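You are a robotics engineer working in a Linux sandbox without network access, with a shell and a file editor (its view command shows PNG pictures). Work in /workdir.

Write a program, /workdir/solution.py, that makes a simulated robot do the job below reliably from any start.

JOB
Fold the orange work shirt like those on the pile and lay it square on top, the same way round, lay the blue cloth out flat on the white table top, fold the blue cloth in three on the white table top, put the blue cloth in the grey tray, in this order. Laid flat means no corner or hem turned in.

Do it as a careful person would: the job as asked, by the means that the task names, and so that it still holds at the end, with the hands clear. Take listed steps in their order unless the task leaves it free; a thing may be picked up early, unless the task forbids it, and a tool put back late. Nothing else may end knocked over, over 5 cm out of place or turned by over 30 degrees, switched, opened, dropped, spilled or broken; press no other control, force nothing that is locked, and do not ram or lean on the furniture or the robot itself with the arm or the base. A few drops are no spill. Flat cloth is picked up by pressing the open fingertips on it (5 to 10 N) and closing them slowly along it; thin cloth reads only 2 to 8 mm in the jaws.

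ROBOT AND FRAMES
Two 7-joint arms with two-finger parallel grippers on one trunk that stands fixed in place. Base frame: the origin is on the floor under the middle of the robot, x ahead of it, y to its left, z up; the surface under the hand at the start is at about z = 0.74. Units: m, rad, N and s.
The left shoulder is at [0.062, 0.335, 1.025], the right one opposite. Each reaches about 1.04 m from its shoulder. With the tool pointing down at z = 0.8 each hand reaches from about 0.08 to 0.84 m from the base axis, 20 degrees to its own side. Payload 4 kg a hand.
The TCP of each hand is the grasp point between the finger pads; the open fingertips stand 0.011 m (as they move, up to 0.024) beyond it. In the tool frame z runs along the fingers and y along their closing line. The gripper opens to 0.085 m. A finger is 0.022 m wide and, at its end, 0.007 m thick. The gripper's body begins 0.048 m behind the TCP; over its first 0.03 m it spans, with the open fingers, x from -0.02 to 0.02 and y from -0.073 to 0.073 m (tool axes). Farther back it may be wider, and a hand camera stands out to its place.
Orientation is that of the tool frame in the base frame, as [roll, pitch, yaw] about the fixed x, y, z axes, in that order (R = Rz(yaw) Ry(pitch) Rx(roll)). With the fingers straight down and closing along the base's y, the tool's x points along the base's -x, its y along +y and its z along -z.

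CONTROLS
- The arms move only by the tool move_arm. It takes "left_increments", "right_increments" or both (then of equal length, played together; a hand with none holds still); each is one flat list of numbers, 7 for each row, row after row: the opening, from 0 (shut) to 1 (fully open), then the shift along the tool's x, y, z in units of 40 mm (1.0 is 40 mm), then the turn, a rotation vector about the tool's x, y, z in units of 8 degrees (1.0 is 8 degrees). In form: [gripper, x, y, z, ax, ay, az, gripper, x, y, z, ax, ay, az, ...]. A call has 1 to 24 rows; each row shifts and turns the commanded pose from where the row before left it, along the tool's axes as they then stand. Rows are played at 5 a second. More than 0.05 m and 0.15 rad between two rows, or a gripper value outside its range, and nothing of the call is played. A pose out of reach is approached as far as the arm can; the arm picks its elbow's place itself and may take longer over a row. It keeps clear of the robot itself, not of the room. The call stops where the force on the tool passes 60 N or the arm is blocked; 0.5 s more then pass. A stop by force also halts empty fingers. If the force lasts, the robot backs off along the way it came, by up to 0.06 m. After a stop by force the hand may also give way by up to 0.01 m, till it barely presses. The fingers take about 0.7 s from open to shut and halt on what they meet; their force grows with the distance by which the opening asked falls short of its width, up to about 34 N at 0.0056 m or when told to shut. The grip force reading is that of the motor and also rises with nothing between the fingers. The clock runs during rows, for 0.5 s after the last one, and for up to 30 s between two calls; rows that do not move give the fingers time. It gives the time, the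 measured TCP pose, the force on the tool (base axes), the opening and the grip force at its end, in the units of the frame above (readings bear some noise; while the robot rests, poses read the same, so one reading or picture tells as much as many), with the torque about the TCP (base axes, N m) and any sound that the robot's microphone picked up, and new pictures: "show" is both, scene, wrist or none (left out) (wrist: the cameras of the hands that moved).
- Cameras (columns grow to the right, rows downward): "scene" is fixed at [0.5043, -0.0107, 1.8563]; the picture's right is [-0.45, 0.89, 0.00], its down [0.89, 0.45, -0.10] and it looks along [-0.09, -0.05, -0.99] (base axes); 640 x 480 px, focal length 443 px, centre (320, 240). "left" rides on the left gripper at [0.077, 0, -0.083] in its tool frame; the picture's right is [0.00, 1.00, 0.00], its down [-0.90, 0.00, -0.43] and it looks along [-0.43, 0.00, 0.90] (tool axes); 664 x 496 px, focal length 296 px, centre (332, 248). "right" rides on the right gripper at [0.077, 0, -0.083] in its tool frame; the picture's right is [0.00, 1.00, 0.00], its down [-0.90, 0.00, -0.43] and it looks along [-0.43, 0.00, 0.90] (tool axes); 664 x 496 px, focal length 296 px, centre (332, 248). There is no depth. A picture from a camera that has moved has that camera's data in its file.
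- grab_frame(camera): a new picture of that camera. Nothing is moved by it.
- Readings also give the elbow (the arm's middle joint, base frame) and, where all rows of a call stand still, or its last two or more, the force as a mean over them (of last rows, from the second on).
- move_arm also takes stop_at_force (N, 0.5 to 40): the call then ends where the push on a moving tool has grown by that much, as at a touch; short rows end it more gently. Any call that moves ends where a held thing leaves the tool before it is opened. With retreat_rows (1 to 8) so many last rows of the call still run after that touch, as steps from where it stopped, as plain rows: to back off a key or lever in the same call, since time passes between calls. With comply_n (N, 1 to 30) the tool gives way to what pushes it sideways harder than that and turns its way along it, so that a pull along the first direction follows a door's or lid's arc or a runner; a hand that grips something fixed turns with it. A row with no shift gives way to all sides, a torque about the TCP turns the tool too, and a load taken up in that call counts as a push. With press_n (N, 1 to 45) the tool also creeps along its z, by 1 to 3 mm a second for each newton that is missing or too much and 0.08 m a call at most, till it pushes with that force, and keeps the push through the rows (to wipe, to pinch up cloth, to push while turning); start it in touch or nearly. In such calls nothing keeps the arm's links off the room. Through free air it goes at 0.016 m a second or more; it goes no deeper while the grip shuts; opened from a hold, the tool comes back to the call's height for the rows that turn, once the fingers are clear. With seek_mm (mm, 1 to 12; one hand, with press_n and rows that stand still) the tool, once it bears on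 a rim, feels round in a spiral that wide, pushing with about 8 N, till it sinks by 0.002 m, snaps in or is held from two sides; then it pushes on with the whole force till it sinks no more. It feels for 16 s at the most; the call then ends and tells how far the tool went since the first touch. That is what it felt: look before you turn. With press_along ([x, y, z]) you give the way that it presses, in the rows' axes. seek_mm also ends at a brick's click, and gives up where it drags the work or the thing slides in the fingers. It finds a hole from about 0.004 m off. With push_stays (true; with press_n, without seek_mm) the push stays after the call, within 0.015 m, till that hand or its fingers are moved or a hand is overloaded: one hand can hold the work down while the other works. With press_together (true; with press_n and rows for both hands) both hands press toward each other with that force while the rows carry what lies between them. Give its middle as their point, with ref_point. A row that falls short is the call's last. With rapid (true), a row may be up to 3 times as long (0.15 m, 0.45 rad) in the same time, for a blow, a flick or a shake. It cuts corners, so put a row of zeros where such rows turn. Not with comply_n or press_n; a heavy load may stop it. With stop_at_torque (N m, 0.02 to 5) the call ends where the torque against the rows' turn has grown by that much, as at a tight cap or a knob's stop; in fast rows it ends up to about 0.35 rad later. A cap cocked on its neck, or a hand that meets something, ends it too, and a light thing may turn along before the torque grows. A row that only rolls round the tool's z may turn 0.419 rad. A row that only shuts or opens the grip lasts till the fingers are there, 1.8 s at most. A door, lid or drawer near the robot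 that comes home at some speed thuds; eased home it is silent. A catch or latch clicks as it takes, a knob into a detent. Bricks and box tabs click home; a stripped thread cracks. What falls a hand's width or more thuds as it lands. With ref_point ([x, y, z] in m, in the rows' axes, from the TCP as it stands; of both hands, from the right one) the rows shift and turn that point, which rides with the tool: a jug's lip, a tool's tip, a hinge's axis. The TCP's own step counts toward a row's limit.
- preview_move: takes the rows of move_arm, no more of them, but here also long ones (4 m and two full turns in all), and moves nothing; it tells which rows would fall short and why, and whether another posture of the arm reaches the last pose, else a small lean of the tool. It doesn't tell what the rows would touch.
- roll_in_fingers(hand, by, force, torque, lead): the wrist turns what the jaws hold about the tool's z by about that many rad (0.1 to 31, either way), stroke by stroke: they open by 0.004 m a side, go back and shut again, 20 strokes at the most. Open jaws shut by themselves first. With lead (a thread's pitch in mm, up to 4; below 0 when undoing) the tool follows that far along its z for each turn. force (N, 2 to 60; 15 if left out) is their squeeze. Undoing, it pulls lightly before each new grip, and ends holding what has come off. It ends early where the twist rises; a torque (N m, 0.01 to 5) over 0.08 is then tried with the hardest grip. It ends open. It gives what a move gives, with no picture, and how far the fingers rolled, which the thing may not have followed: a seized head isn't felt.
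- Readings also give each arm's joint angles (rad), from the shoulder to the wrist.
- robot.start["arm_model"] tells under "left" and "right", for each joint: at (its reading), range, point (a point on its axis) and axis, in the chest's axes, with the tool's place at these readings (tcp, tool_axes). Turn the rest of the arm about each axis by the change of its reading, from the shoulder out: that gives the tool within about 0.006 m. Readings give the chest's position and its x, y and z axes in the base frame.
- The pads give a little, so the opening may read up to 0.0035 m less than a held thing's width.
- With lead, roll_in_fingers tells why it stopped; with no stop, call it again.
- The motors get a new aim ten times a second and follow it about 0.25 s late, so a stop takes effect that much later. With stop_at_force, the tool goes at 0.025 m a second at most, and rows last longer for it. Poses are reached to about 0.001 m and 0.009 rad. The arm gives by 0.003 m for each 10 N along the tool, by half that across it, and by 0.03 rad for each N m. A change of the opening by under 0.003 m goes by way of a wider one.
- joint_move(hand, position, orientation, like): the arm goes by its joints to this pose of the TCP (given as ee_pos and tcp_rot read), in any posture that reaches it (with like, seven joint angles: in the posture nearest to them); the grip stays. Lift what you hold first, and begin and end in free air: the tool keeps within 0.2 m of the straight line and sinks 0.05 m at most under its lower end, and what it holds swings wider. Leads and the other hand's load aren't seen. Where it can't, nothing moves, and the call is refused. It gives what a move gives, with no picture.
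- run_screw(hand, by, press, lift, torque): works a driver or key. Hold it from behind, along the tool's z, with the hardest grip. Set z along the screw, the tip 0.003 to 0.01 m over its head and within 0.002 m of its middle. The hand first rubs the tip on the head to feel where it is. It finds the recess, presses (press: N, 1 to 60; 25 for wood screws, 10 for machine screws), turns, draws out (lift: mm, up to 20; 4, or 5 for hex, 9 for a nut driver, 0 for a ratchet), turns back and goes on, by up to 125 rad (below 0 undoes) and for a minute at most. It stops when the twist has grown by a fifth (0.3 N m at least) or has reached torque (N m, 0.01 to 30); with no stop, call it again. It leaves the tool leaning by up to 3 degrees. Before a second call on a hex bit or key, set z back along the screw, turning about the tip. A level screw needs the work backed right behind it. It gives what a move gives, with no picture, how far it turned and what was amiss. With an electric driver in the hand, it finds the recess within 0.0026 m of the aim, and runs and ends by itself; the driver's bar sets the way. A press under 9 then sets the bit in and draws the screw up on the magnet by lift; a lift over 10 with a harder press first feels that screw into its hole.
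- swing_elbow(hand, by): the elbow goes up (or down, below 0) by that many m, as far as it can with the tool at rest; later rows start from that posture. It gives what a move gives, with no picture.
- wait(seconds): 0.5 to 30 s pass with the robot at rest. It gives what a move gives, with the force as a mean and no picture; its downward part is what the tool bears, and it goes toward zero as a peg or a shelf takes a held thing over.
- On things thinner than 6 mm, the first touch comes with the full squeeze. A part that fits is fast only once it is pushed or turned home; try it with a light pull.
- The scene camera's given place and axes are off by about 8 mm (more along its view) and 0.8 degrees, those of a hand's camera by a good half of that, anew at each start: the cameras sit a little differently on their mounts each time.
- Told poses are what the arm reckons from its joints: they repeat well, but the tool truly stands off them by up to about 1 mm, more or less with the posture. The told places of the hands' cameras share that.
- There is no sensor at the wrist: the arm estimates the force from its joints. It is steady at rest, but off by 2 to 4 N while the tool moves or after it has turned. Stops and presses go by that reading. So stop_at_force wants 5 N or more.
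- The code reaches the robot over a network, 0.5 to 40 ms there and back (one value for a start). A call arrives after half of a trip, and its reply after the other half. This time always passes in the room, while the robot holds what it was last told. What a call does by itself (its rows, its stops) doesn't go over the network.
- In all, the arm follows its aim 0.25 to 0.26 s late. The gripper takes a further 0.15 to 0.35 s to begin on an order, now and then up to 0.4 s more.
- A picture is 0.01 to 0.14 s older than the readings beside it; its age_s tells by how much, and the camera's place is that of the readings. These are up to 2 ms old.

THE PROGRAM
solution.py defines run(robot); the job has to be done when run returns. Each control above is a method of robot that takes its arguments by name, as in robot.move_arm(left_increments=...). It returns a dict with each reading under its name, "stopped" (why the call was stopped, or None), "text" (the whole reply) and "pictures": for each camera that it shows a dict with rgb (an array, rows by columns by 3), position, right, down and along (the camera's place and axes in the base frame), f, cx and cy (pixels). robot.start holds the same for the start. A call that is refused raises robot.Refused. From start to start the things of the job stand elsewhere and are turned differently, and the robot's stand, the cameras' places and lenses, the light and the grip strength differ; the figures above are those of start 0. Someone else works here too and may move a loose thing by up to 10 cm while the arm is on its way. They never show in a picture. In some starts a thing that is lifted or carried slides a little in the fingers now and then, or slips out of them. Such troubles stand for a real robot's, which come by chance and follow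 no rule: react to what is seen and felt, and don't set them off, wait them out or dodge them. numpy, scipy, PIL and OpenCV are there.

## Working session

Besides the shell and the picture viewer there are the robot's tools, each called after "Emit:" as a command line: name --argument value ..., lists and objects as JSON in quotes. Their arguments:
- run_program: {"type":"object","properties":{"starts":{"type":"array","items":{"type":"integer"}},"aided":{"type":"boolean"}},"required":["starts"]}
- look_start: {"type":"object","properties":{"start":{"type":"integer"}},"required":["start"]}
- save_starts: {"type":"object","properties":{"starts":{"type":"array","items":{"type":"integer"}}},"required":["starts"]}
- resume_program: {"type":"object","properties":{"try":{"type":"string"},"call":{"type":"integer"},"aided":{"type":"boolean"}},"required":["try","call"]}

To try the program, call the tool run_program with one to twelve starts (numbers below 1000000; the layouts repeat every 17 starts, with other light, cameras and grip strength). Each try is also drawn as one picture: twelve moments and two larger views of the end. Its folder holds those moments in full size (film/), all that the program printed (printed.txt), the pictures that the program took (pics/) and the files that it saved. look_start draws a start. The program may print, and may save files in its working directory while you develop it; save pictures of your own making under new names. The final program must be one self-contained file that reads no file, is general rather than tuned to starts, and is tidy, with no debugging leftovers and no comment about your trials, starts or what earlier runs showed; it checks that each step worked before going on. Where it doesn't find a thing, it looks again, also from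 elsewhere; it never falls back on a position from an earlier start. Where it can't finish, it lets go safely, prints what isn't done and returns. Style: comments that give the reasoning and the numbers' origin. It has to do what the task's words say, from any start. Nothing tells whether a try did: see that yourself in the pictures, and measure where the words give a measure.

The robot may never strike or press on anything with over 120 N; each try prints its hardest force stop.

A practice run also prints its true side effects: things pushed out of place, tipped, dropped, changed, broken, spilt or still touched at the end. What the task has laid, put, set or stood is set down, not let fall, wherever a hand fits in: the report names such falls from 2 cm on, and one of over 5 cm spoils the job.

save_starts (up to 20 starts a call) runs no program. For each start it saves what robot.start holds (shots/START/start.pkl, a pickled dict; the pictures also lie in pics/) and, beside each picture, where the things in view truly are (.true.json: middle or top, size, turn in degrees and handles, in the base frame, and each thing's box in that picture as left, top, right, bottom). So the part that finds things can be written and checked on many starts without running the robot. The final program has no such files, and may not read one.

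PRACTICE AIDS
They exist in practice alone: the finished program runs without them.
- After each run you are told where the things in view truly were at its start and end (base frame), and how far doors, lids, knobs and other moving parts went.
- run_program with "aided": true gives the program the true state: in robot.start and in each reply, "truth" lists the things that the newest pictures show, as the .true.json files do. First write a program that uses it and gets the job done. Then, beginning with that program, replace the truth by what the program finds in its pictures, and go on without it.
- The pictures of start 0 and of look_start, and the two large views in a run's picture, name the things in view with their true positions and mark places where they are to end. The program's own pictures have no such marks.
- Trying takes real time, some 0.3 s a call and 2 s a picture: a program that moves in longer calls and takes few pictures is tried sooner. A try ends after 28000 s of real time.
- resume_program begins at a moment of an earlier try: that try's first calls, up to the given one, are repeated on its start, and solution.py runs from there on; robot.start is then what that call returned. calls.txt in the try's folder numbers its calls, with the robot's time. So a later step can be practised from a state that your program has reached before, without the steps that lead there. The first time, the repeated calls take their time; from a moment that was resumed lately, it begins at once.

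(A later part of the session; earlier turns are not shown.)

View /workdir/tmp/m0.jpg

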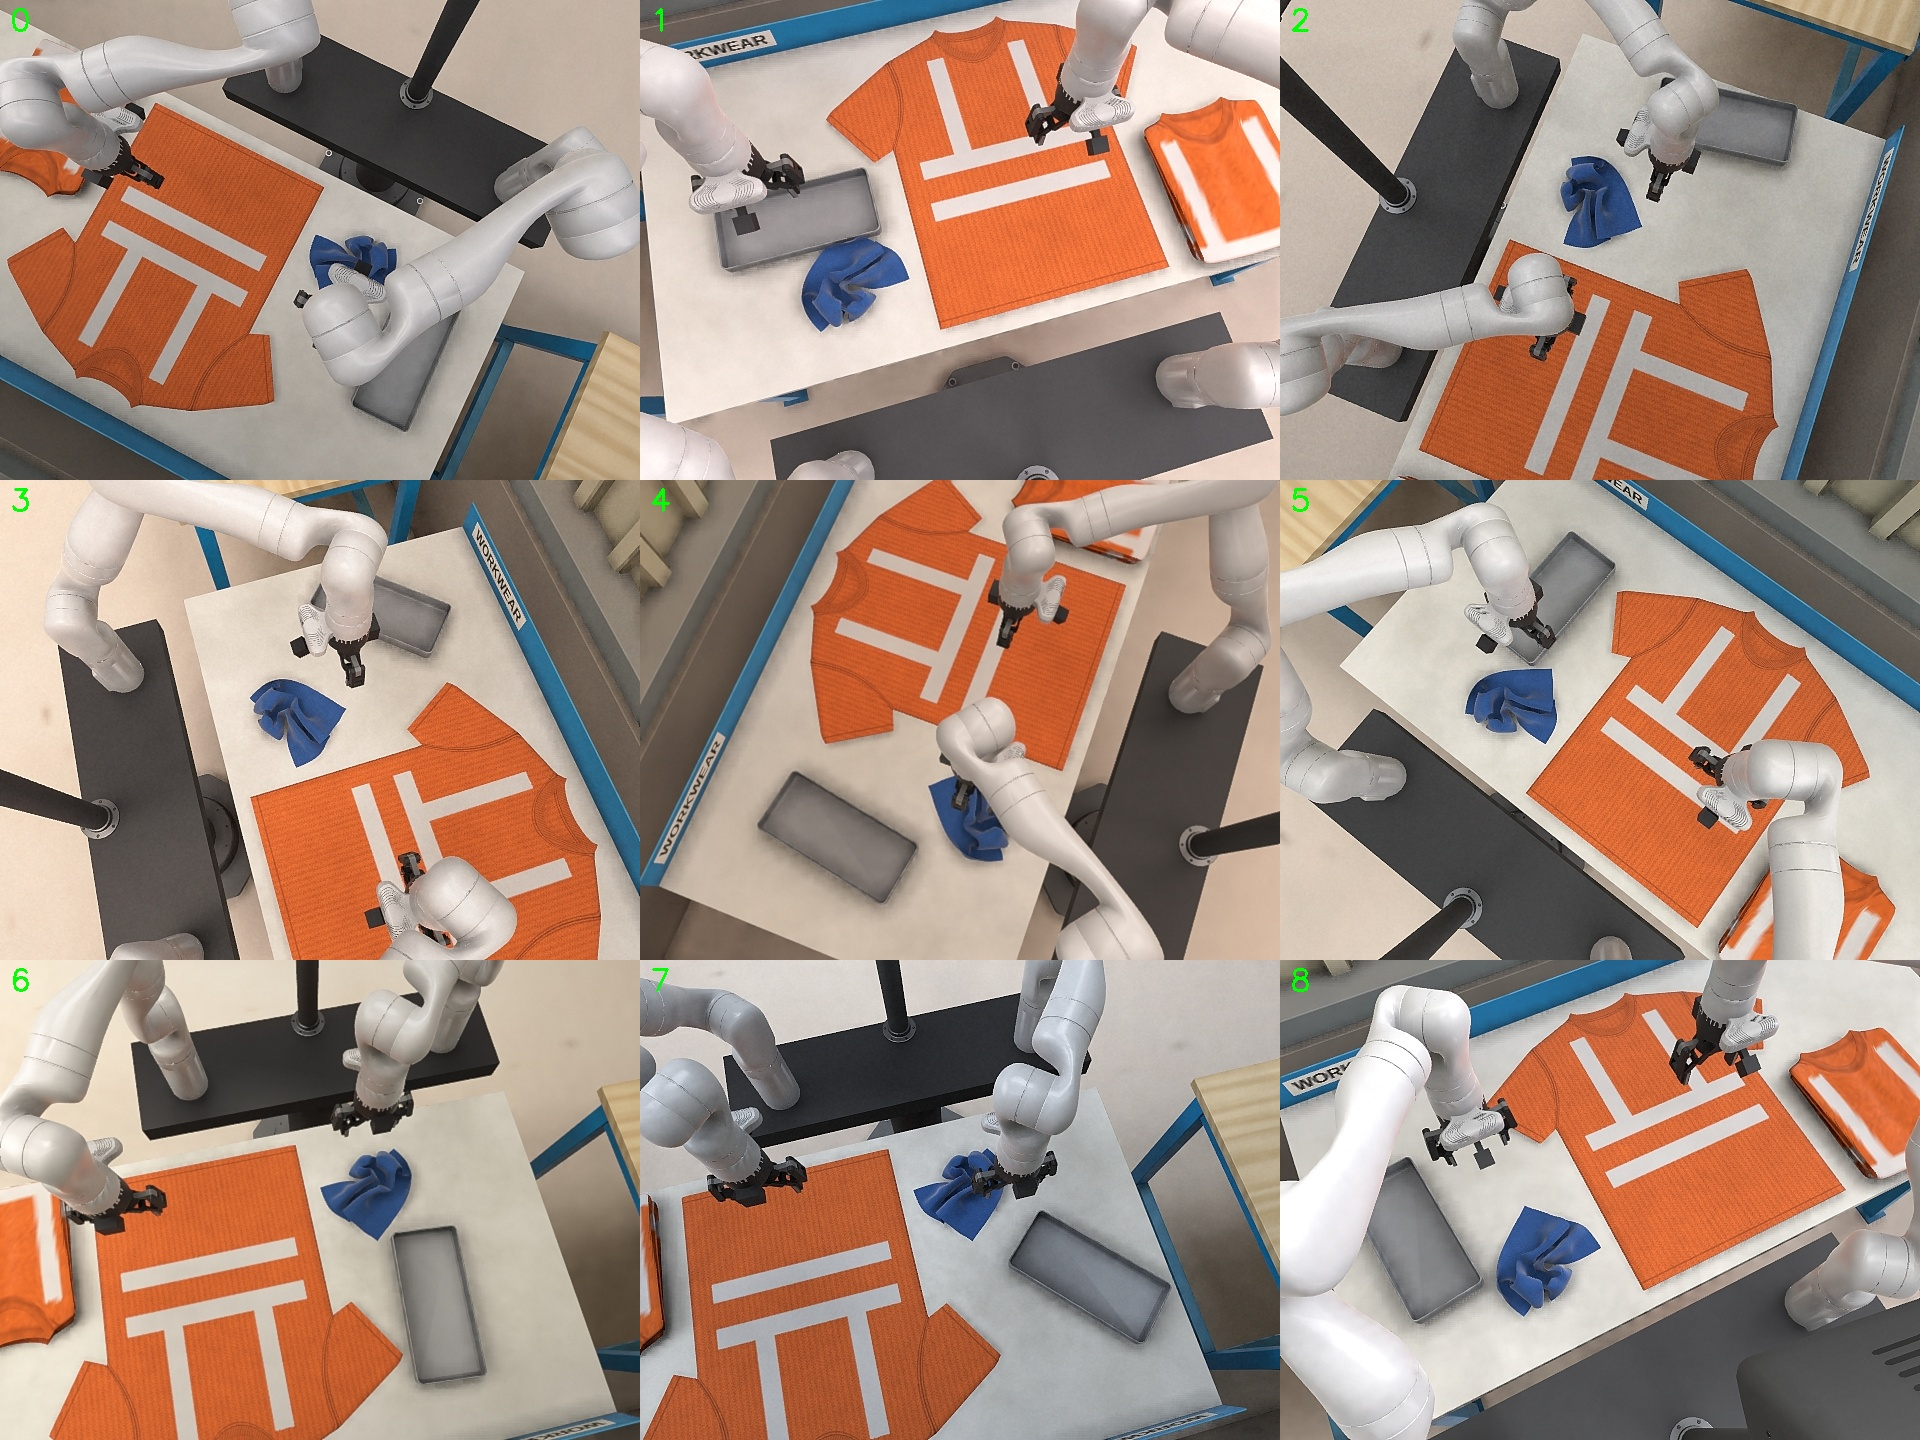

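View /workdir/tmp/m1.jpg

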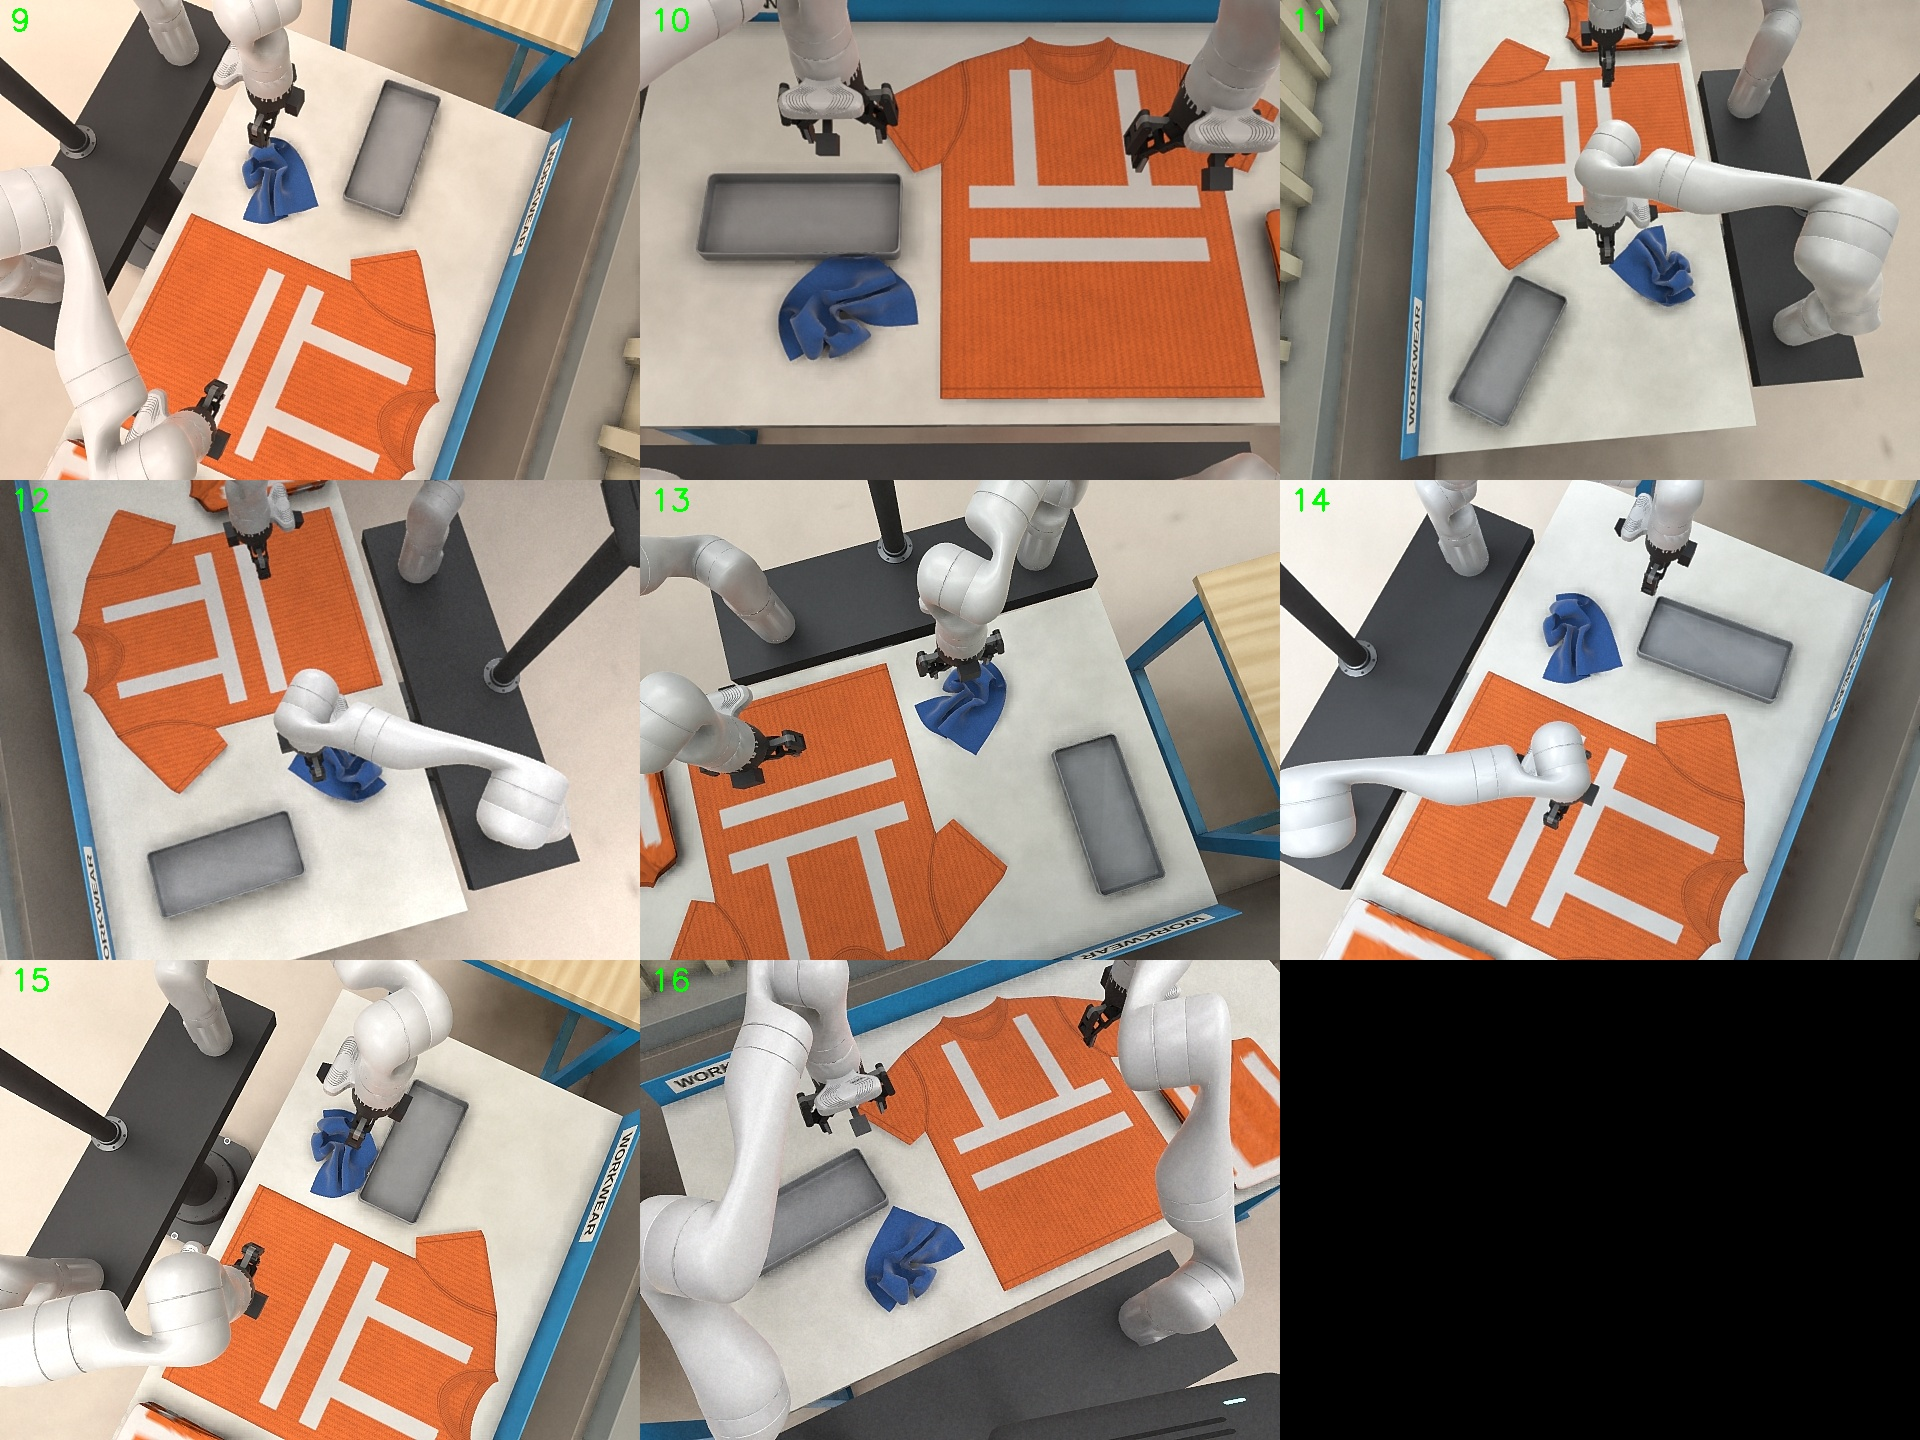

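View /workdir/tmp/a.png

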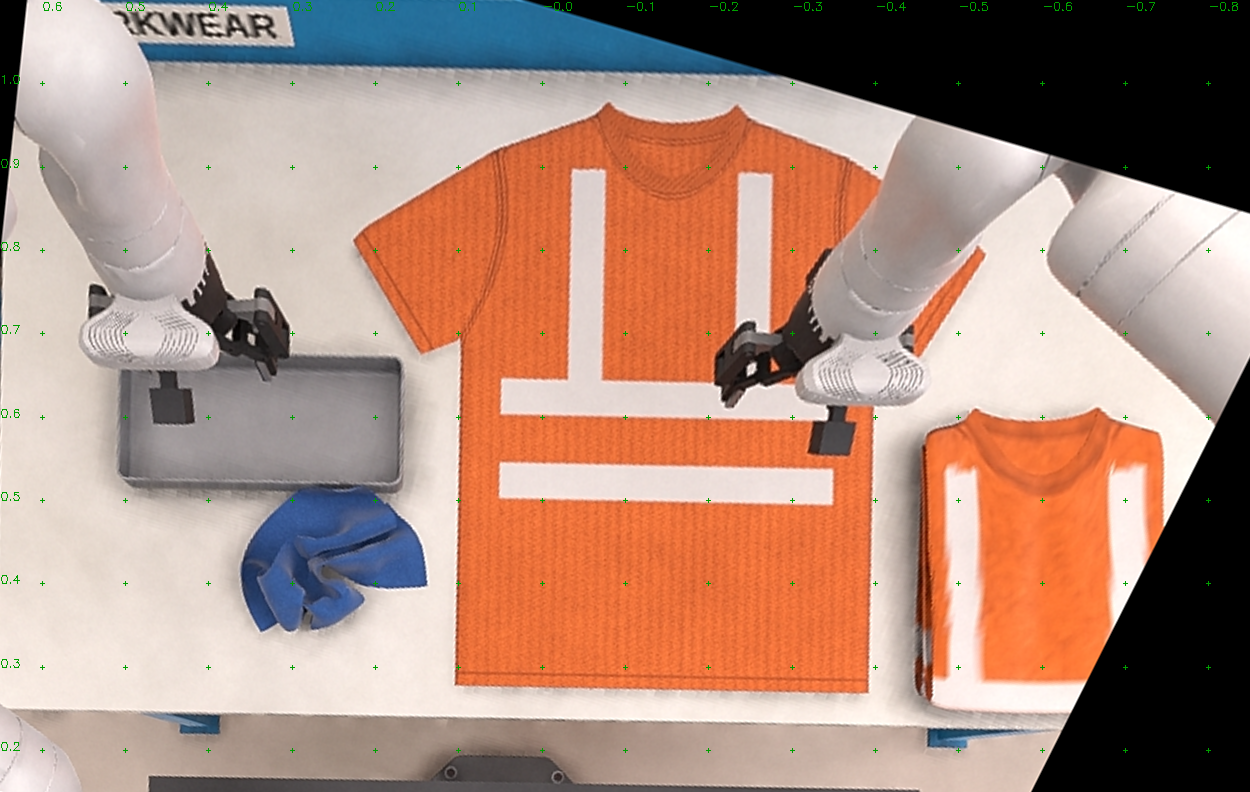

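```bash
cd /workdir; mkdir -p src; cat > src/base.py <<'EOF'
import time
import numpy as np
import cv2
from scipy.spatial.transform import Rotation as Rot

HANDS = ('left', 'right')
DOWN = np.diag([-1.0, 1.0, -1.0])

def unit(v):
    v = np.asarray(v, float)
    return v / (np.linalg.norm(v) + 1e-12)

def tool(yaw=0.0, lean=0.0, toward=0.0):
    """Fingers down, turned by yaw; then leant by `lean` so that the fingertips point toward the heading `toward`."""
    axis = np.array([np.sin(toward), -np.cos(toward), 0.0])
    return Rot.from_rotvec(axis * lean).as_matrix() @ Rot.from_euler('z', yaw).as_matrix() @ DOWN

class Bot:
    def __init__(self, robot):
        self.robot = robot
        self.now = dict(robot.start)
        self.grip = {h: min(1.0, self.now[h + '_opening'] / 0.085) for h in HANDS}
    def pos(self, h):
        return np.array(self.now[h + '_ee_pos'], float)
    def rot(self, h):
        return Rot.from_euler('xyz', self.now[h + '_tcp_rot']).as_matrix()
    def force(self, h):
        return np.array(self.now[h + '_wrist_force'], float)
    def rows(self, h, poses):
        p, R = self.pos(h), self.rot(h)
        out = []
        for q, Q, g in poses:
            d = R.T @ (q - p)
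            w = Rot.from_matrix(R.T @ Q).as_rotvec()
            n, a = np.linalg.norm(d), np.linalg.norm(w)
            if n > 0.0495: d *= 0.0495 / n
            if a > 0.148: w *= 0.148 / a
            out += [float(np.clip(g, 0, 1))] + list(d / 0.04) + list(w / np.radians(8))
            p, R = p + R @ d, R @ Rot.from_rotvec(w).as_matrix()
        return [float(v) for v in out]
    def play(self, paths, **kw):
        n = max(len(p) for p in paths.values())
        paths = {h: list(p) + [p[-1]] * (n - len(p)) for h, p in paths.items()}
        calls = -(-n // 24)
        for k in range(calls):
            a, b = k * n // calls, (k + 1) * n // calls
            args = {h + '_increments': self.rows(h, p[a:b]) for h, p in paths.items()}
            r = self.robot.move_arm(**args, **kw)
            self.now.update(r)
            for h, p in paths.items(): self.grip[h] = p[b - 1][2]
            if r['stopped']:
                print('stopped:', r['stopped'])
                return r['stopped']
        return None
    def go(self, ways, step=0.045, turn=0.14, **kw):
        """ways: hand -> list of (p, R or None, grip or None); legs are played together."""
        cur = {h: (self.pos(h), self.rot(h), self.grip[h]) for h in ways}
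        paths = {h: [] for h in ways}
        for i in range(max(len(w) for w in ways.values())):
            nxt, n = {}, 1
            for h, w in ways.items():
                q, Q, g = (tuple(w[min(i, len(w) - 1)]) + (None, None))[:3]
                p, R, g0 = cur[h]
                nxt[h] = (p if q is None else np.asarray(q, float), R if Q is None else Q, g0 if g is None else g)
                ang = Rot.from_matrix(R.T @ nxt[h][1]).magnitude()
                n = max(n, int(np.ceil(np.linalg.norm(nxt[h][0] - p) / step - 1e-6)), int(np.ceil(ang / turn - 1e-6)))
            for h in ways:
                p, R, g0 = cur[h]
                q, Q, g = nxt[h]
                w = Rot.from_matrix(R.T @ Q).as_rotvec()
                for k in range(1, n + 1):
                    s = k / n
                    paths[h].append((p + s * (q - p), R @ Rot.from_rotvec(s * w).as_matrix(), g0 + s * (g - g0)))
            cur = nxt
        return self.play(paths, **kw)
    def still(self, grips, **kw):
        return self.play({h: [(self.pos(h), self.rot(h), g) for g in gs] for h, gs in grips.items()}, **kw)
    def see(self, cam):
        r = self.robot.grab_frame(camera=cam)
        return r['pictures'][cam]
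    def say(self, tag=''):
        s = f"[{self.now['time']:.1f}] {tag}"
        for h in HANDS:
            s += f" | {h[0]} {np.round(self.pos(h),4).tolist()} F{np.round(self.force(h),1).tolist()} o{self.now[h+'_opening']:.4f} g{self.now[h+'_grasp_force']}"
        print(s)
EOF
cat > src/e1.py <<'EOF'
def run(robot):
    b = Bot(robot)
    T = {t['name']: t for t in robot.start['truth']} if isinstance(robot.start['truth'], list) else robot.start['truth']
    print(robot.start['truth'])
    t0=time.time()
    hx, cy = 0.278, -0.15
    b.go({'left': [((hx+0.03, cy+0.21, 0.95), tool(0), 0.5)], 'right': [((0.33, cy-0.436, 1.0), tool(0), 1)]}, show='both')
    b.say('over'); print(b.now['text']); print(time.time()-t0)
    b.go({'left': [((hx+0.03, cy+0.21, 0.77), tool(0), 0.5)]})
    b.say('near')
    b.still({'left':[0.5]*6}, press_n=7, show='wrist')
    b.say('press'); print(b.now['text'])
    b.still({'left':list(np.linspace(0.5,0,9)[1:])+[0,0]}, press_n=7, show='wrist')
    b.say('closed'); print(b.now['text'])
    b.go({'left': [((hx+0.03, cy+0.21, 0.85),)]}, step=0.02, show='both')
    b.say('lift')
    b.go({'left': [((hx+0.2, cy+0.15, 0.95),)], 'right':[((0.25,cy-0.2,0.9),tool(np.pi/2,0.5,np.pi/2),1)]}, step=0.03, show='both')
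    b.say('lift2')
    b.go({'left': [((hx+0.36, cy+0.0, 0.78),)]}, step=0.03, show='both')
    b.say('down')
    b.still({'left':[0.3,0.6,0.6]})
    b.go({'left': [((hx+0.36, cy+0.0, 1.0),),((0.4,0.4,1.05),)]}, show='both')
    b.say('end'); print(time.time()-t0)
    print(b.now.get('truth'))
EOF
cat src/base.py src/e1.py > solution.py
```

```text
(no output)
```

Emit:
run_program --starts '[1]' --aided true

```text
start 1: the program ran to its end; ended at 26 s after 9 calls; force stops 0; side effects: none; picture: runs/003_start1/film.png
truly, at the start (base frame, m): orange work shirt middle [0.645, -0.15, 0.742], its own corners (two of the hem, then the upper outer ends) [[0.278, 0.099, 0.742], [0.278, -0.399, 0.742], [0.827, -0.512, 0.741], [0.827, 0.212, 0.741]], the middle of its top edge [0.959, -0.15, 0.742], 100% lying open; blue cloth middle [0.418, 0.257, 0.754], its own corners [[0.337, 0.332, 0.742], [0.384, 0.255, 0.741], [0.396, 0.134, 0.741], [0.492, 0.234, 0.787]], 39% lying open; white table top top [0.63, -0.15, 0.74], turned -90.0 degrees; wash tray top [0.58, 0.33, 0.744], turned -90.0 degrees; grey tray middle [0.58, 0.33, 0.757], turned -90.0 degrees
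truly, at the end (base frame, m): orange work shirt middle [0.661, -0.15, 0.745], its own corners (two of the hem, then the upper outer ends) [[0.602, -0.112, 0.76], [0.272, -0.305, 0.742], [0.807, -0.504, 0.741], [0.818, 0.216, 0.741]], the middle of its top edge [0.944, -0.144, 0.742], 81% lying open; blue cloth middle [0.418, 0.257, 0.754], its own corners [[0.337, 0.332, 0.742], [0.384, 0.255, 0.741], [0.396, 0.134, 0.741], [0.492, 0.234, 0.787]], 39% lying open; white table top top [0.63, -0.15, 0.74], turned -90.0 degrees; wash tray top [0.58, 0.33, 0.744], turned -90.0 degrees; folded orange work shirt middle [0.437, -0.586, 0.769], turned -89.0 degrees; folded orange work shirt middle [0.455, -0.593, 0.749], turned -91.0 degrees
[3.14, 0.003, 3.14]
left_wrist_force: [0.1, 1.5, 7.0]
left_mean force: [-0.58, -0.06, 7.22]
left_torque: [-0.21, -0.02, -0.06]
left_opening: 0.0068
left_grasp_force: 3.8
left_joint angles: [0.304, 0.792, -0.764, 2.1, 0.962, 0.649, 1.396]
left_elbow: [0.3449, 0.2481, 1.3228]
right_ee_pos: [0.3313, -0.585, 1.0003]
right_tcp_rot: [3.141, 0.0, 3.141]
right_wrist_force: [-0.7, 0.1, -0.9]
right_mean force: [0.42, -0.26, -0.27]
right_torque: [-0.12, -0.15, 0.07]
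right_opening: 0.0851
right_grasp_force: 0.0
right_joint angles: [-1.67, 0.773, -1.648, 1.758, 0.773, 1.491, 3.058]
right_elbow: [0.0191, -0.617, 1.3298]
left joints allow a turn about the tool's z of: [1.92, -6.283]
chest position: [-0.0002, 0.0001, 1.0247]
chest axes: [[1.0, 0.0, 0.0001], [0.0, 1.0, 0.0], [-0.0001, 0.0, 1.0]]
[17.4] lift | l [0.3075, 0.062, 0.8467] F[0.3, -1.0, -2.2] o0.0043 g23.0 | r [0.3314, -0.585, 1.0003] F[-0.2, 0.2, -1.5] o0.0851 g0.1
[20.4] lift2 | l [0.4775, -0.0002, 0.9491] F[-1.1, 0.9, -1.8] o0.0043 g23.1 | r [0.2501, -0.3522, 0.9008] F[0.4, 2.0, -4.6] o0.0851 g0.1
[23.3] down | l [0.6241, -0.1359, 0.794] F[-1.0, 0.4, -1.9] o0.0043 g23.0 | r [0.2498, -0.3526, 0.9009] F[0.6, 3.0, -4.6] o0.0851 g0.2
[26.0] end | l [0.624, -0.1366, 0.8145] F[-1.2, -0.5, -1.1] o0.0511 g0.1 | r [0.2498, -0.3526, 0.9008] F[0.4, 3.5, -4.6] o0.0851 g0.0
156.4919888973236
[{'name': 'orange work shirt', 'centre': [0.661, -0.15, 0.745], 'corners': [[0.798, 0.235, 0.742], [0.272, -0.305, 0.742], [0.787, -0.522, 0.743], [0.968, -0.067, 0.742]], 'top_z': 0.791, 'own_corners': [[0.602, -0.112, 0.76], [0.272, -0.305, 0.742], [0.807, -0.504, 0.741], [0.818, 0.216, 0.741]], 'lies_open': 0.81, 'neck': [0.944, -0.144, 0.742]}, {'name': 'blue cloth', 'centre': [0.418, 0.257, 0.754], 'corners': [[0.416, 0.355, 0.744], [0.337, 0.332, 0.742], [0.396, 0.134, 0.741], [0.504, 0.202, 0.756]], 'top_z': 0.794, 'own_corners': [[0.337, 0.332, 0.742], [0.384, 0.255, 0.741], [0.396, 0.134, 0.741], [0.492, 0.234, 0.787]], 'lies_open': 0.39}, {'name': 'white table top', 'top': [0.63, -0.15, 0.74], 'size': [1.58, 0.76], 'yaw': -90.0}, {'name': 'wash tray', 'top': [0.58, 0.33, 0.744], 'size': [0.324, 0.144], 'yaw': -90.0}, {'name': 'folded orange work shirt', 'centre': [0.437, -0.586, 0.769], 'size':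 [0.286, 0.372, 0.02], 'yaw': -89.0, 'tilt': 0, 'foot_top_z': [0.76, 0.779]}, {'name': 'folded orange work shirt', 'centre': [0.455, -0.593, 0.749], 'size': [0.286, 0.372, 0.02], 'yaw': -91.0, 'tilt': 0, 'foot_top_z': [0.736, 0.762]}]
```

```bash
cd /workdir; cat runs/003_start1/printed.txt | cut -c1-400; cat runs/003_start1/calls.txt; ls runs/003_start1 runs/003_start1/pics runs/003_start1/film
```

```text
[{'name': 'orange work shirt', 'centre': [0.645, -0.15, 0.742], 'corners': [[0.818, 0.222, 0.742], [0.278, 0.099, 0.742], [0.278, -0.399, 0.742], [0.818, -0.522, 0.742]], 'top_z': 0.747, 'own_corners': [[0.278, 0.099, 0.742], [0.278, -0.399, 0.742], [0.827, -0.512, 0.741], [0.827, 0.212, 0.741]], 'lies_open': 1.0, 'neck': [0.959, -0.15, 0.742]}, {'name': 'blue cloth', 'centre': [0.418, 0.257, 0.75
[3.4] over | l [0.308, 0.0601, 0.95] F[-0.4, 0.7, -0.6] o0.0428 g0.1 | r [0.3314, -0.5849, 1.0003] F[0.0, 0.1, -0.1] o0.0851 g0.1
time: 3.4
left_ee_pos: [0.308, 0.0601, 0.95]
left_tcp_rot: [-3.138, 0.0, 3.142]
left_wrist_force: [-0.4, 0.7, -0.6]
left_torque: [-0.03, -0.08, -0.02]
left_opening: 0.0428
left_grasp_force: 0.1
left_joint angles: [-0.005, 0.51, -1.183, 1.88, 0.525, 1.112, 1.765]
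left_elbow: [0.2601, 0.34, 1.3948]
right_ee_pos: [0.3314, -0.5849, 1.0003]
right_tcp_rot: [3.141, 0.0, 3.141]
right_wrist_force: [0.0, 0.1, -0.1]
right_torque: [-0.1, -0.02, 0.12]
right_opening: 0.0851
right_grasp_force: 0.1
right_joint angles: [-1.67, 0.773, -1.646, 1.758, 0.773, 1.491, 3.056]
right_elbow: [0.0189, -0.6171, 1.331]
left joints allow a turn about the tool's z of: [2.094, -5.411]
right joints allow a turn about the tool's z of: [6.283, -0.349]
chest position: [-0.0002, 0.0001, 1.0247]
chest axes: [[1.0, 0.0, 0.0], [0.0, 1.0, 0.0], [0.0, 0.0, 1.0]]
4.323721408843994
[4.8] near | l [0.3075, 0.0602, 0.7704] F[-0.6, 0.9, -1.0] o0.0428 g0.0 | r [0.3313, -0.585, 1.0003] F[-0.5, -0.1, -0.7] o0.0851 g0.1
[6.5] press | l [0.3079, 0.0598, 0.764] F[-0.9, 1.5, 7.7] o0.0432 g0.8 | r [0.3313, -0.585, 1.0003] F[0.2, 0.7, -0.1] o0.0851 g0.1
time: 6.5
left_ee_pos: [0.3079, 0.0598, 0.764]
left_tcp_rot: [-3.14, 0.004, 3.142]
left_wrist_force: [-0.9, 1.5, 7.7]
left_mean force: [-1.25, 0.64, 4.44]
left_torque: [-0.15, 0.08, 0.0]
left_opening: 0.0432
left_grasp_force: 0.8
left_joint angles: [0.305, 0.794, -0.757, 2.107, 0.972, 0.637, 1.386]
left_elbow: [0.3449, 0.2481, 1.3228]
right_ee_pos: [0.3313, -0.585, 1.0003]
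right_tcp_rot: [3.141, 0.0, 3.141]
right_wrist_force: [0.2, 0.7, -0.1]
right_mean force: [0.2, 0.25, -0.09]
right_torque: [-0.1, -0.02, 0.08]
right_opening: 0.0851
right_grasp_force: 0.1
right_joint angles: [-1.67, 0.773, -1.648, 1.758, 0.773, 1.491, 3.058]
right_elbow: [0.0191, -0.617, 1.3298]
left joints allow a turn about the tool's z of: [1.92, -6.283]
chest position: [-0.0002, 0.0001, 1.0247]
chest axes: [[1.0, 0.0, 0.0001], [0.0, 1.0, 0.0], [-0.0001, 0.0, 1.0]]
[15.8] closed | l [0.3086, 0.0585, 0.7661] F[0.1, 1.5, 7.0] o0.0068 g3.8 | r [0.3313, -0.585, 1.0003] F[-0.7, 0.1, -0.9] o0.0851 g0.0
time: 15.8
left_ee_pos: [0.3086, 0.0585, 0.7661]
left_tcp_rot: [3.14, 0.003, 3.14]
left_wrist_force: [0.1, 1.5, 7.0]
left_mean force: [-0.58, -0.06, 7.22]
left_torque: [-0.21, -0.02, -0.06]
left_opening: 0.0068
left_grasp_force: 3.8
left_joint angles: [0.304, 0.792, -0.764, 2.1, 0.962, 0.649, 1.396]
left_elbow: [0.3449, 0.2481, 1.3228]
right_ee_pos: [0.3313, -0.585, 1.0003]
right_tcp_rot: [3.141, 0.0, 3.141]
right_wrist_force: [-0.7, 0.1, -0.9]
right_mean force: [0.42, -0.26, -0.27]
right_torque: [-0.12, -0.15, 0.07]
right_opening: 0.0851
right_grasp_force: 0.0
right_joint angles: [-1.67, 0.773, -1.648, 1.758, 0.773, 1.491, 3.058]
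right_elbow: [0.0191, -0.617, 1.3298]
left joints allow a turn about the tool's z of: [1.92, -6.283]
chest position: [-0.0002, 0.0001, 1.0247]
chest axes: [[1.0, 0.0, 0.0001], [0.0, 1.0, 0.0], [-0.0001, 0.0, 1.0]]
[17.4] lift | l [0.3075, 0.062, 0.8467] F[0.3, -1.0, -2.2] o0.0043 g23.0 | r [0.3314, -0.585, 1.0003] F[-0.2, 0.2, -1.5] o0.0851 g0.1
[20.4] lift2 | l [0.4775, -0.0002, 0.9491] F[-1.1, 0.9, -1.8] o0.0043 g23.1 | r [0.2501, -0.3522, 0.9008] F[0.4, 2.0, -4.6] o0.0851 g0.1
[23.3] down | l [0.6241, -0.1359, 0.794] F[-1.0, 0.4, -1.9] o0.0043 g23.0 | r [0.2498, -0.3526, 0.9009] F[0.6, 3.0, -4.6] o0.0851 g0.2
[26.0] end | l [0.624, -0.1366, 0.8145] F[-1.2, -0.5, -1.1] o0.0511 g0.1 | r [0.2498, -0.3526, 0.9008] F[0.4, 3.5, -4.6] o0.0851 g0.0
156.4919888973236
[{'name': 'orange work shirt', 'centre': [0.661, -0.15, 0.745], 'corners': [[0.798, 0.235, 0.742], [0.272, -0.305, 0.742], [0.787, -0.522, 0.743], [0.968, -0.067, 0.742]], 'top_z': 0.791, 'own_corners': [[0.602, -0.112, 0.76], [0.272, -0.305, 0.742], [0.807, -0.504, 0.741], [0.818, 0.216, 0.741]], 'lies_open': 0.81, 'neck': [0.944, -0.144, 0.742]}, {'name': 'blue cloth', 'centre': [0.418, 0.257, 0
1 3.4 s move_arm
2 4.8 s move_arm
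3 6.5 s move_arm
4 15.8 s move_arm
5 17.4 s move_arm
6 20.4 s move_arm
7 23.3 s move_arm
8 25.1 s move_arm
9 26.0 s move_arm
runs/003_start1:
calls.txt
film
film.png
pics
printed.txt
solution.py

runs/003_start1/film:
00_0s.png
01_3s.png
02_3s.png
03_16s.png
04_17s.png
05_17s.png
06_20s.png
07_20s.png
08_23s.png
09_26s.png
10_26s.png
11_26s.png

runs/003_start1/pics:
000_left.json
000_left.png
000_right.json
000_right.png
000_scene.json
000_scene.png
001_left.json
001_left.png
001_right.json
001_right.png
001_scene.json
001_scene.png
003_left.json
003_left.png
004_left.json
004_left.png
006_left.json
006_left.png
006_scene.json
006_scene.png
007_left.json
007_left.png
007_right.json
007_right.png
007_scene.json
007_scene.png
008_left.json
008_left.png
008_scene.json
008_scene.png
010_left.json
010_left.png
010_scene.json
010_scene.png
```

View /workdir/runs/003_start1/film.png

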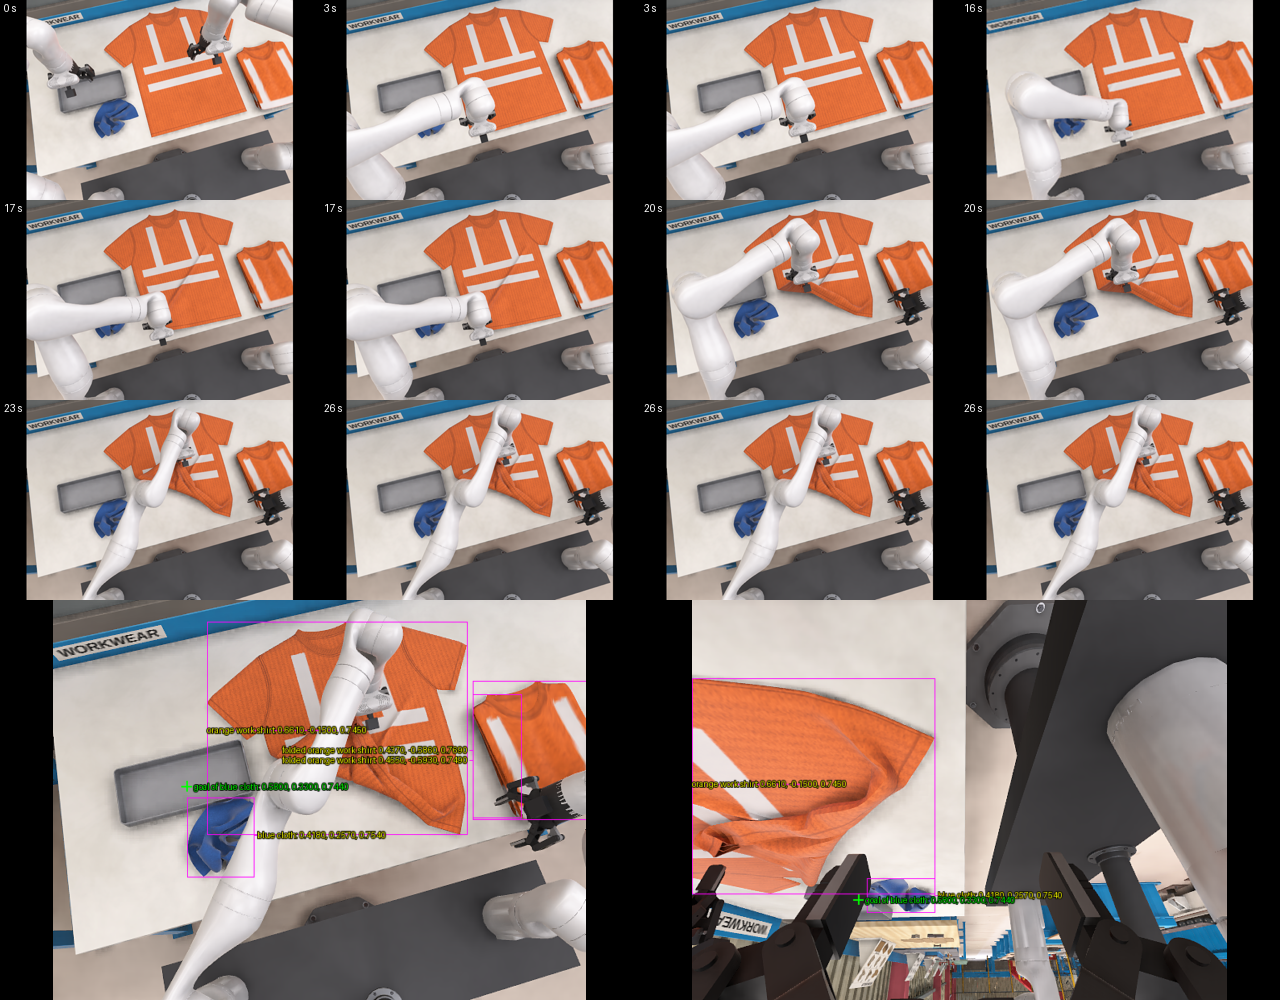

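```bash
cd /workdir; cat > mont.py <<'EOF'
import sys,cv2,numpy as np
def mont(files,out,cols=3,w=664,h=496):
    ims=[]
    for f in files:
        im=cv2.imread(f) if isinstance(f,str) else f
        im=cv2.resize(im,(w,h),interpolation=cv2.INTER_AREA)
        if isinstance(f,str): cv2.putText(im,f.split('/')[-1][:-4],(5,18),0,0.55,(0,200,0),2)
        ims.append(im)
    while len(ims)%cols: ims.append(np.zeros_like(ims[0]))
    cv2.imwrite(out,np.vstack([np.hstack(ims[i:i+cols]) for i in range(0,len(ims),cols)]),[cv2.IMWRITE_JPEG_QUALITY,88])
if __name__=='__main__':
    cols=int(sys.argv[1]); w=int(sys.argv[2])
    mont(sys.argv[3:],'/workdir/tmp/m.jpg',cols,w,w*3//4)
EOF
cd runs/003_start1/pics; python3 ../../../mont.py 3 664 001_right.png 003_left.png 004_left.png 006_left.png 007_right.png 008_left.png
```

```text
(no output)
```

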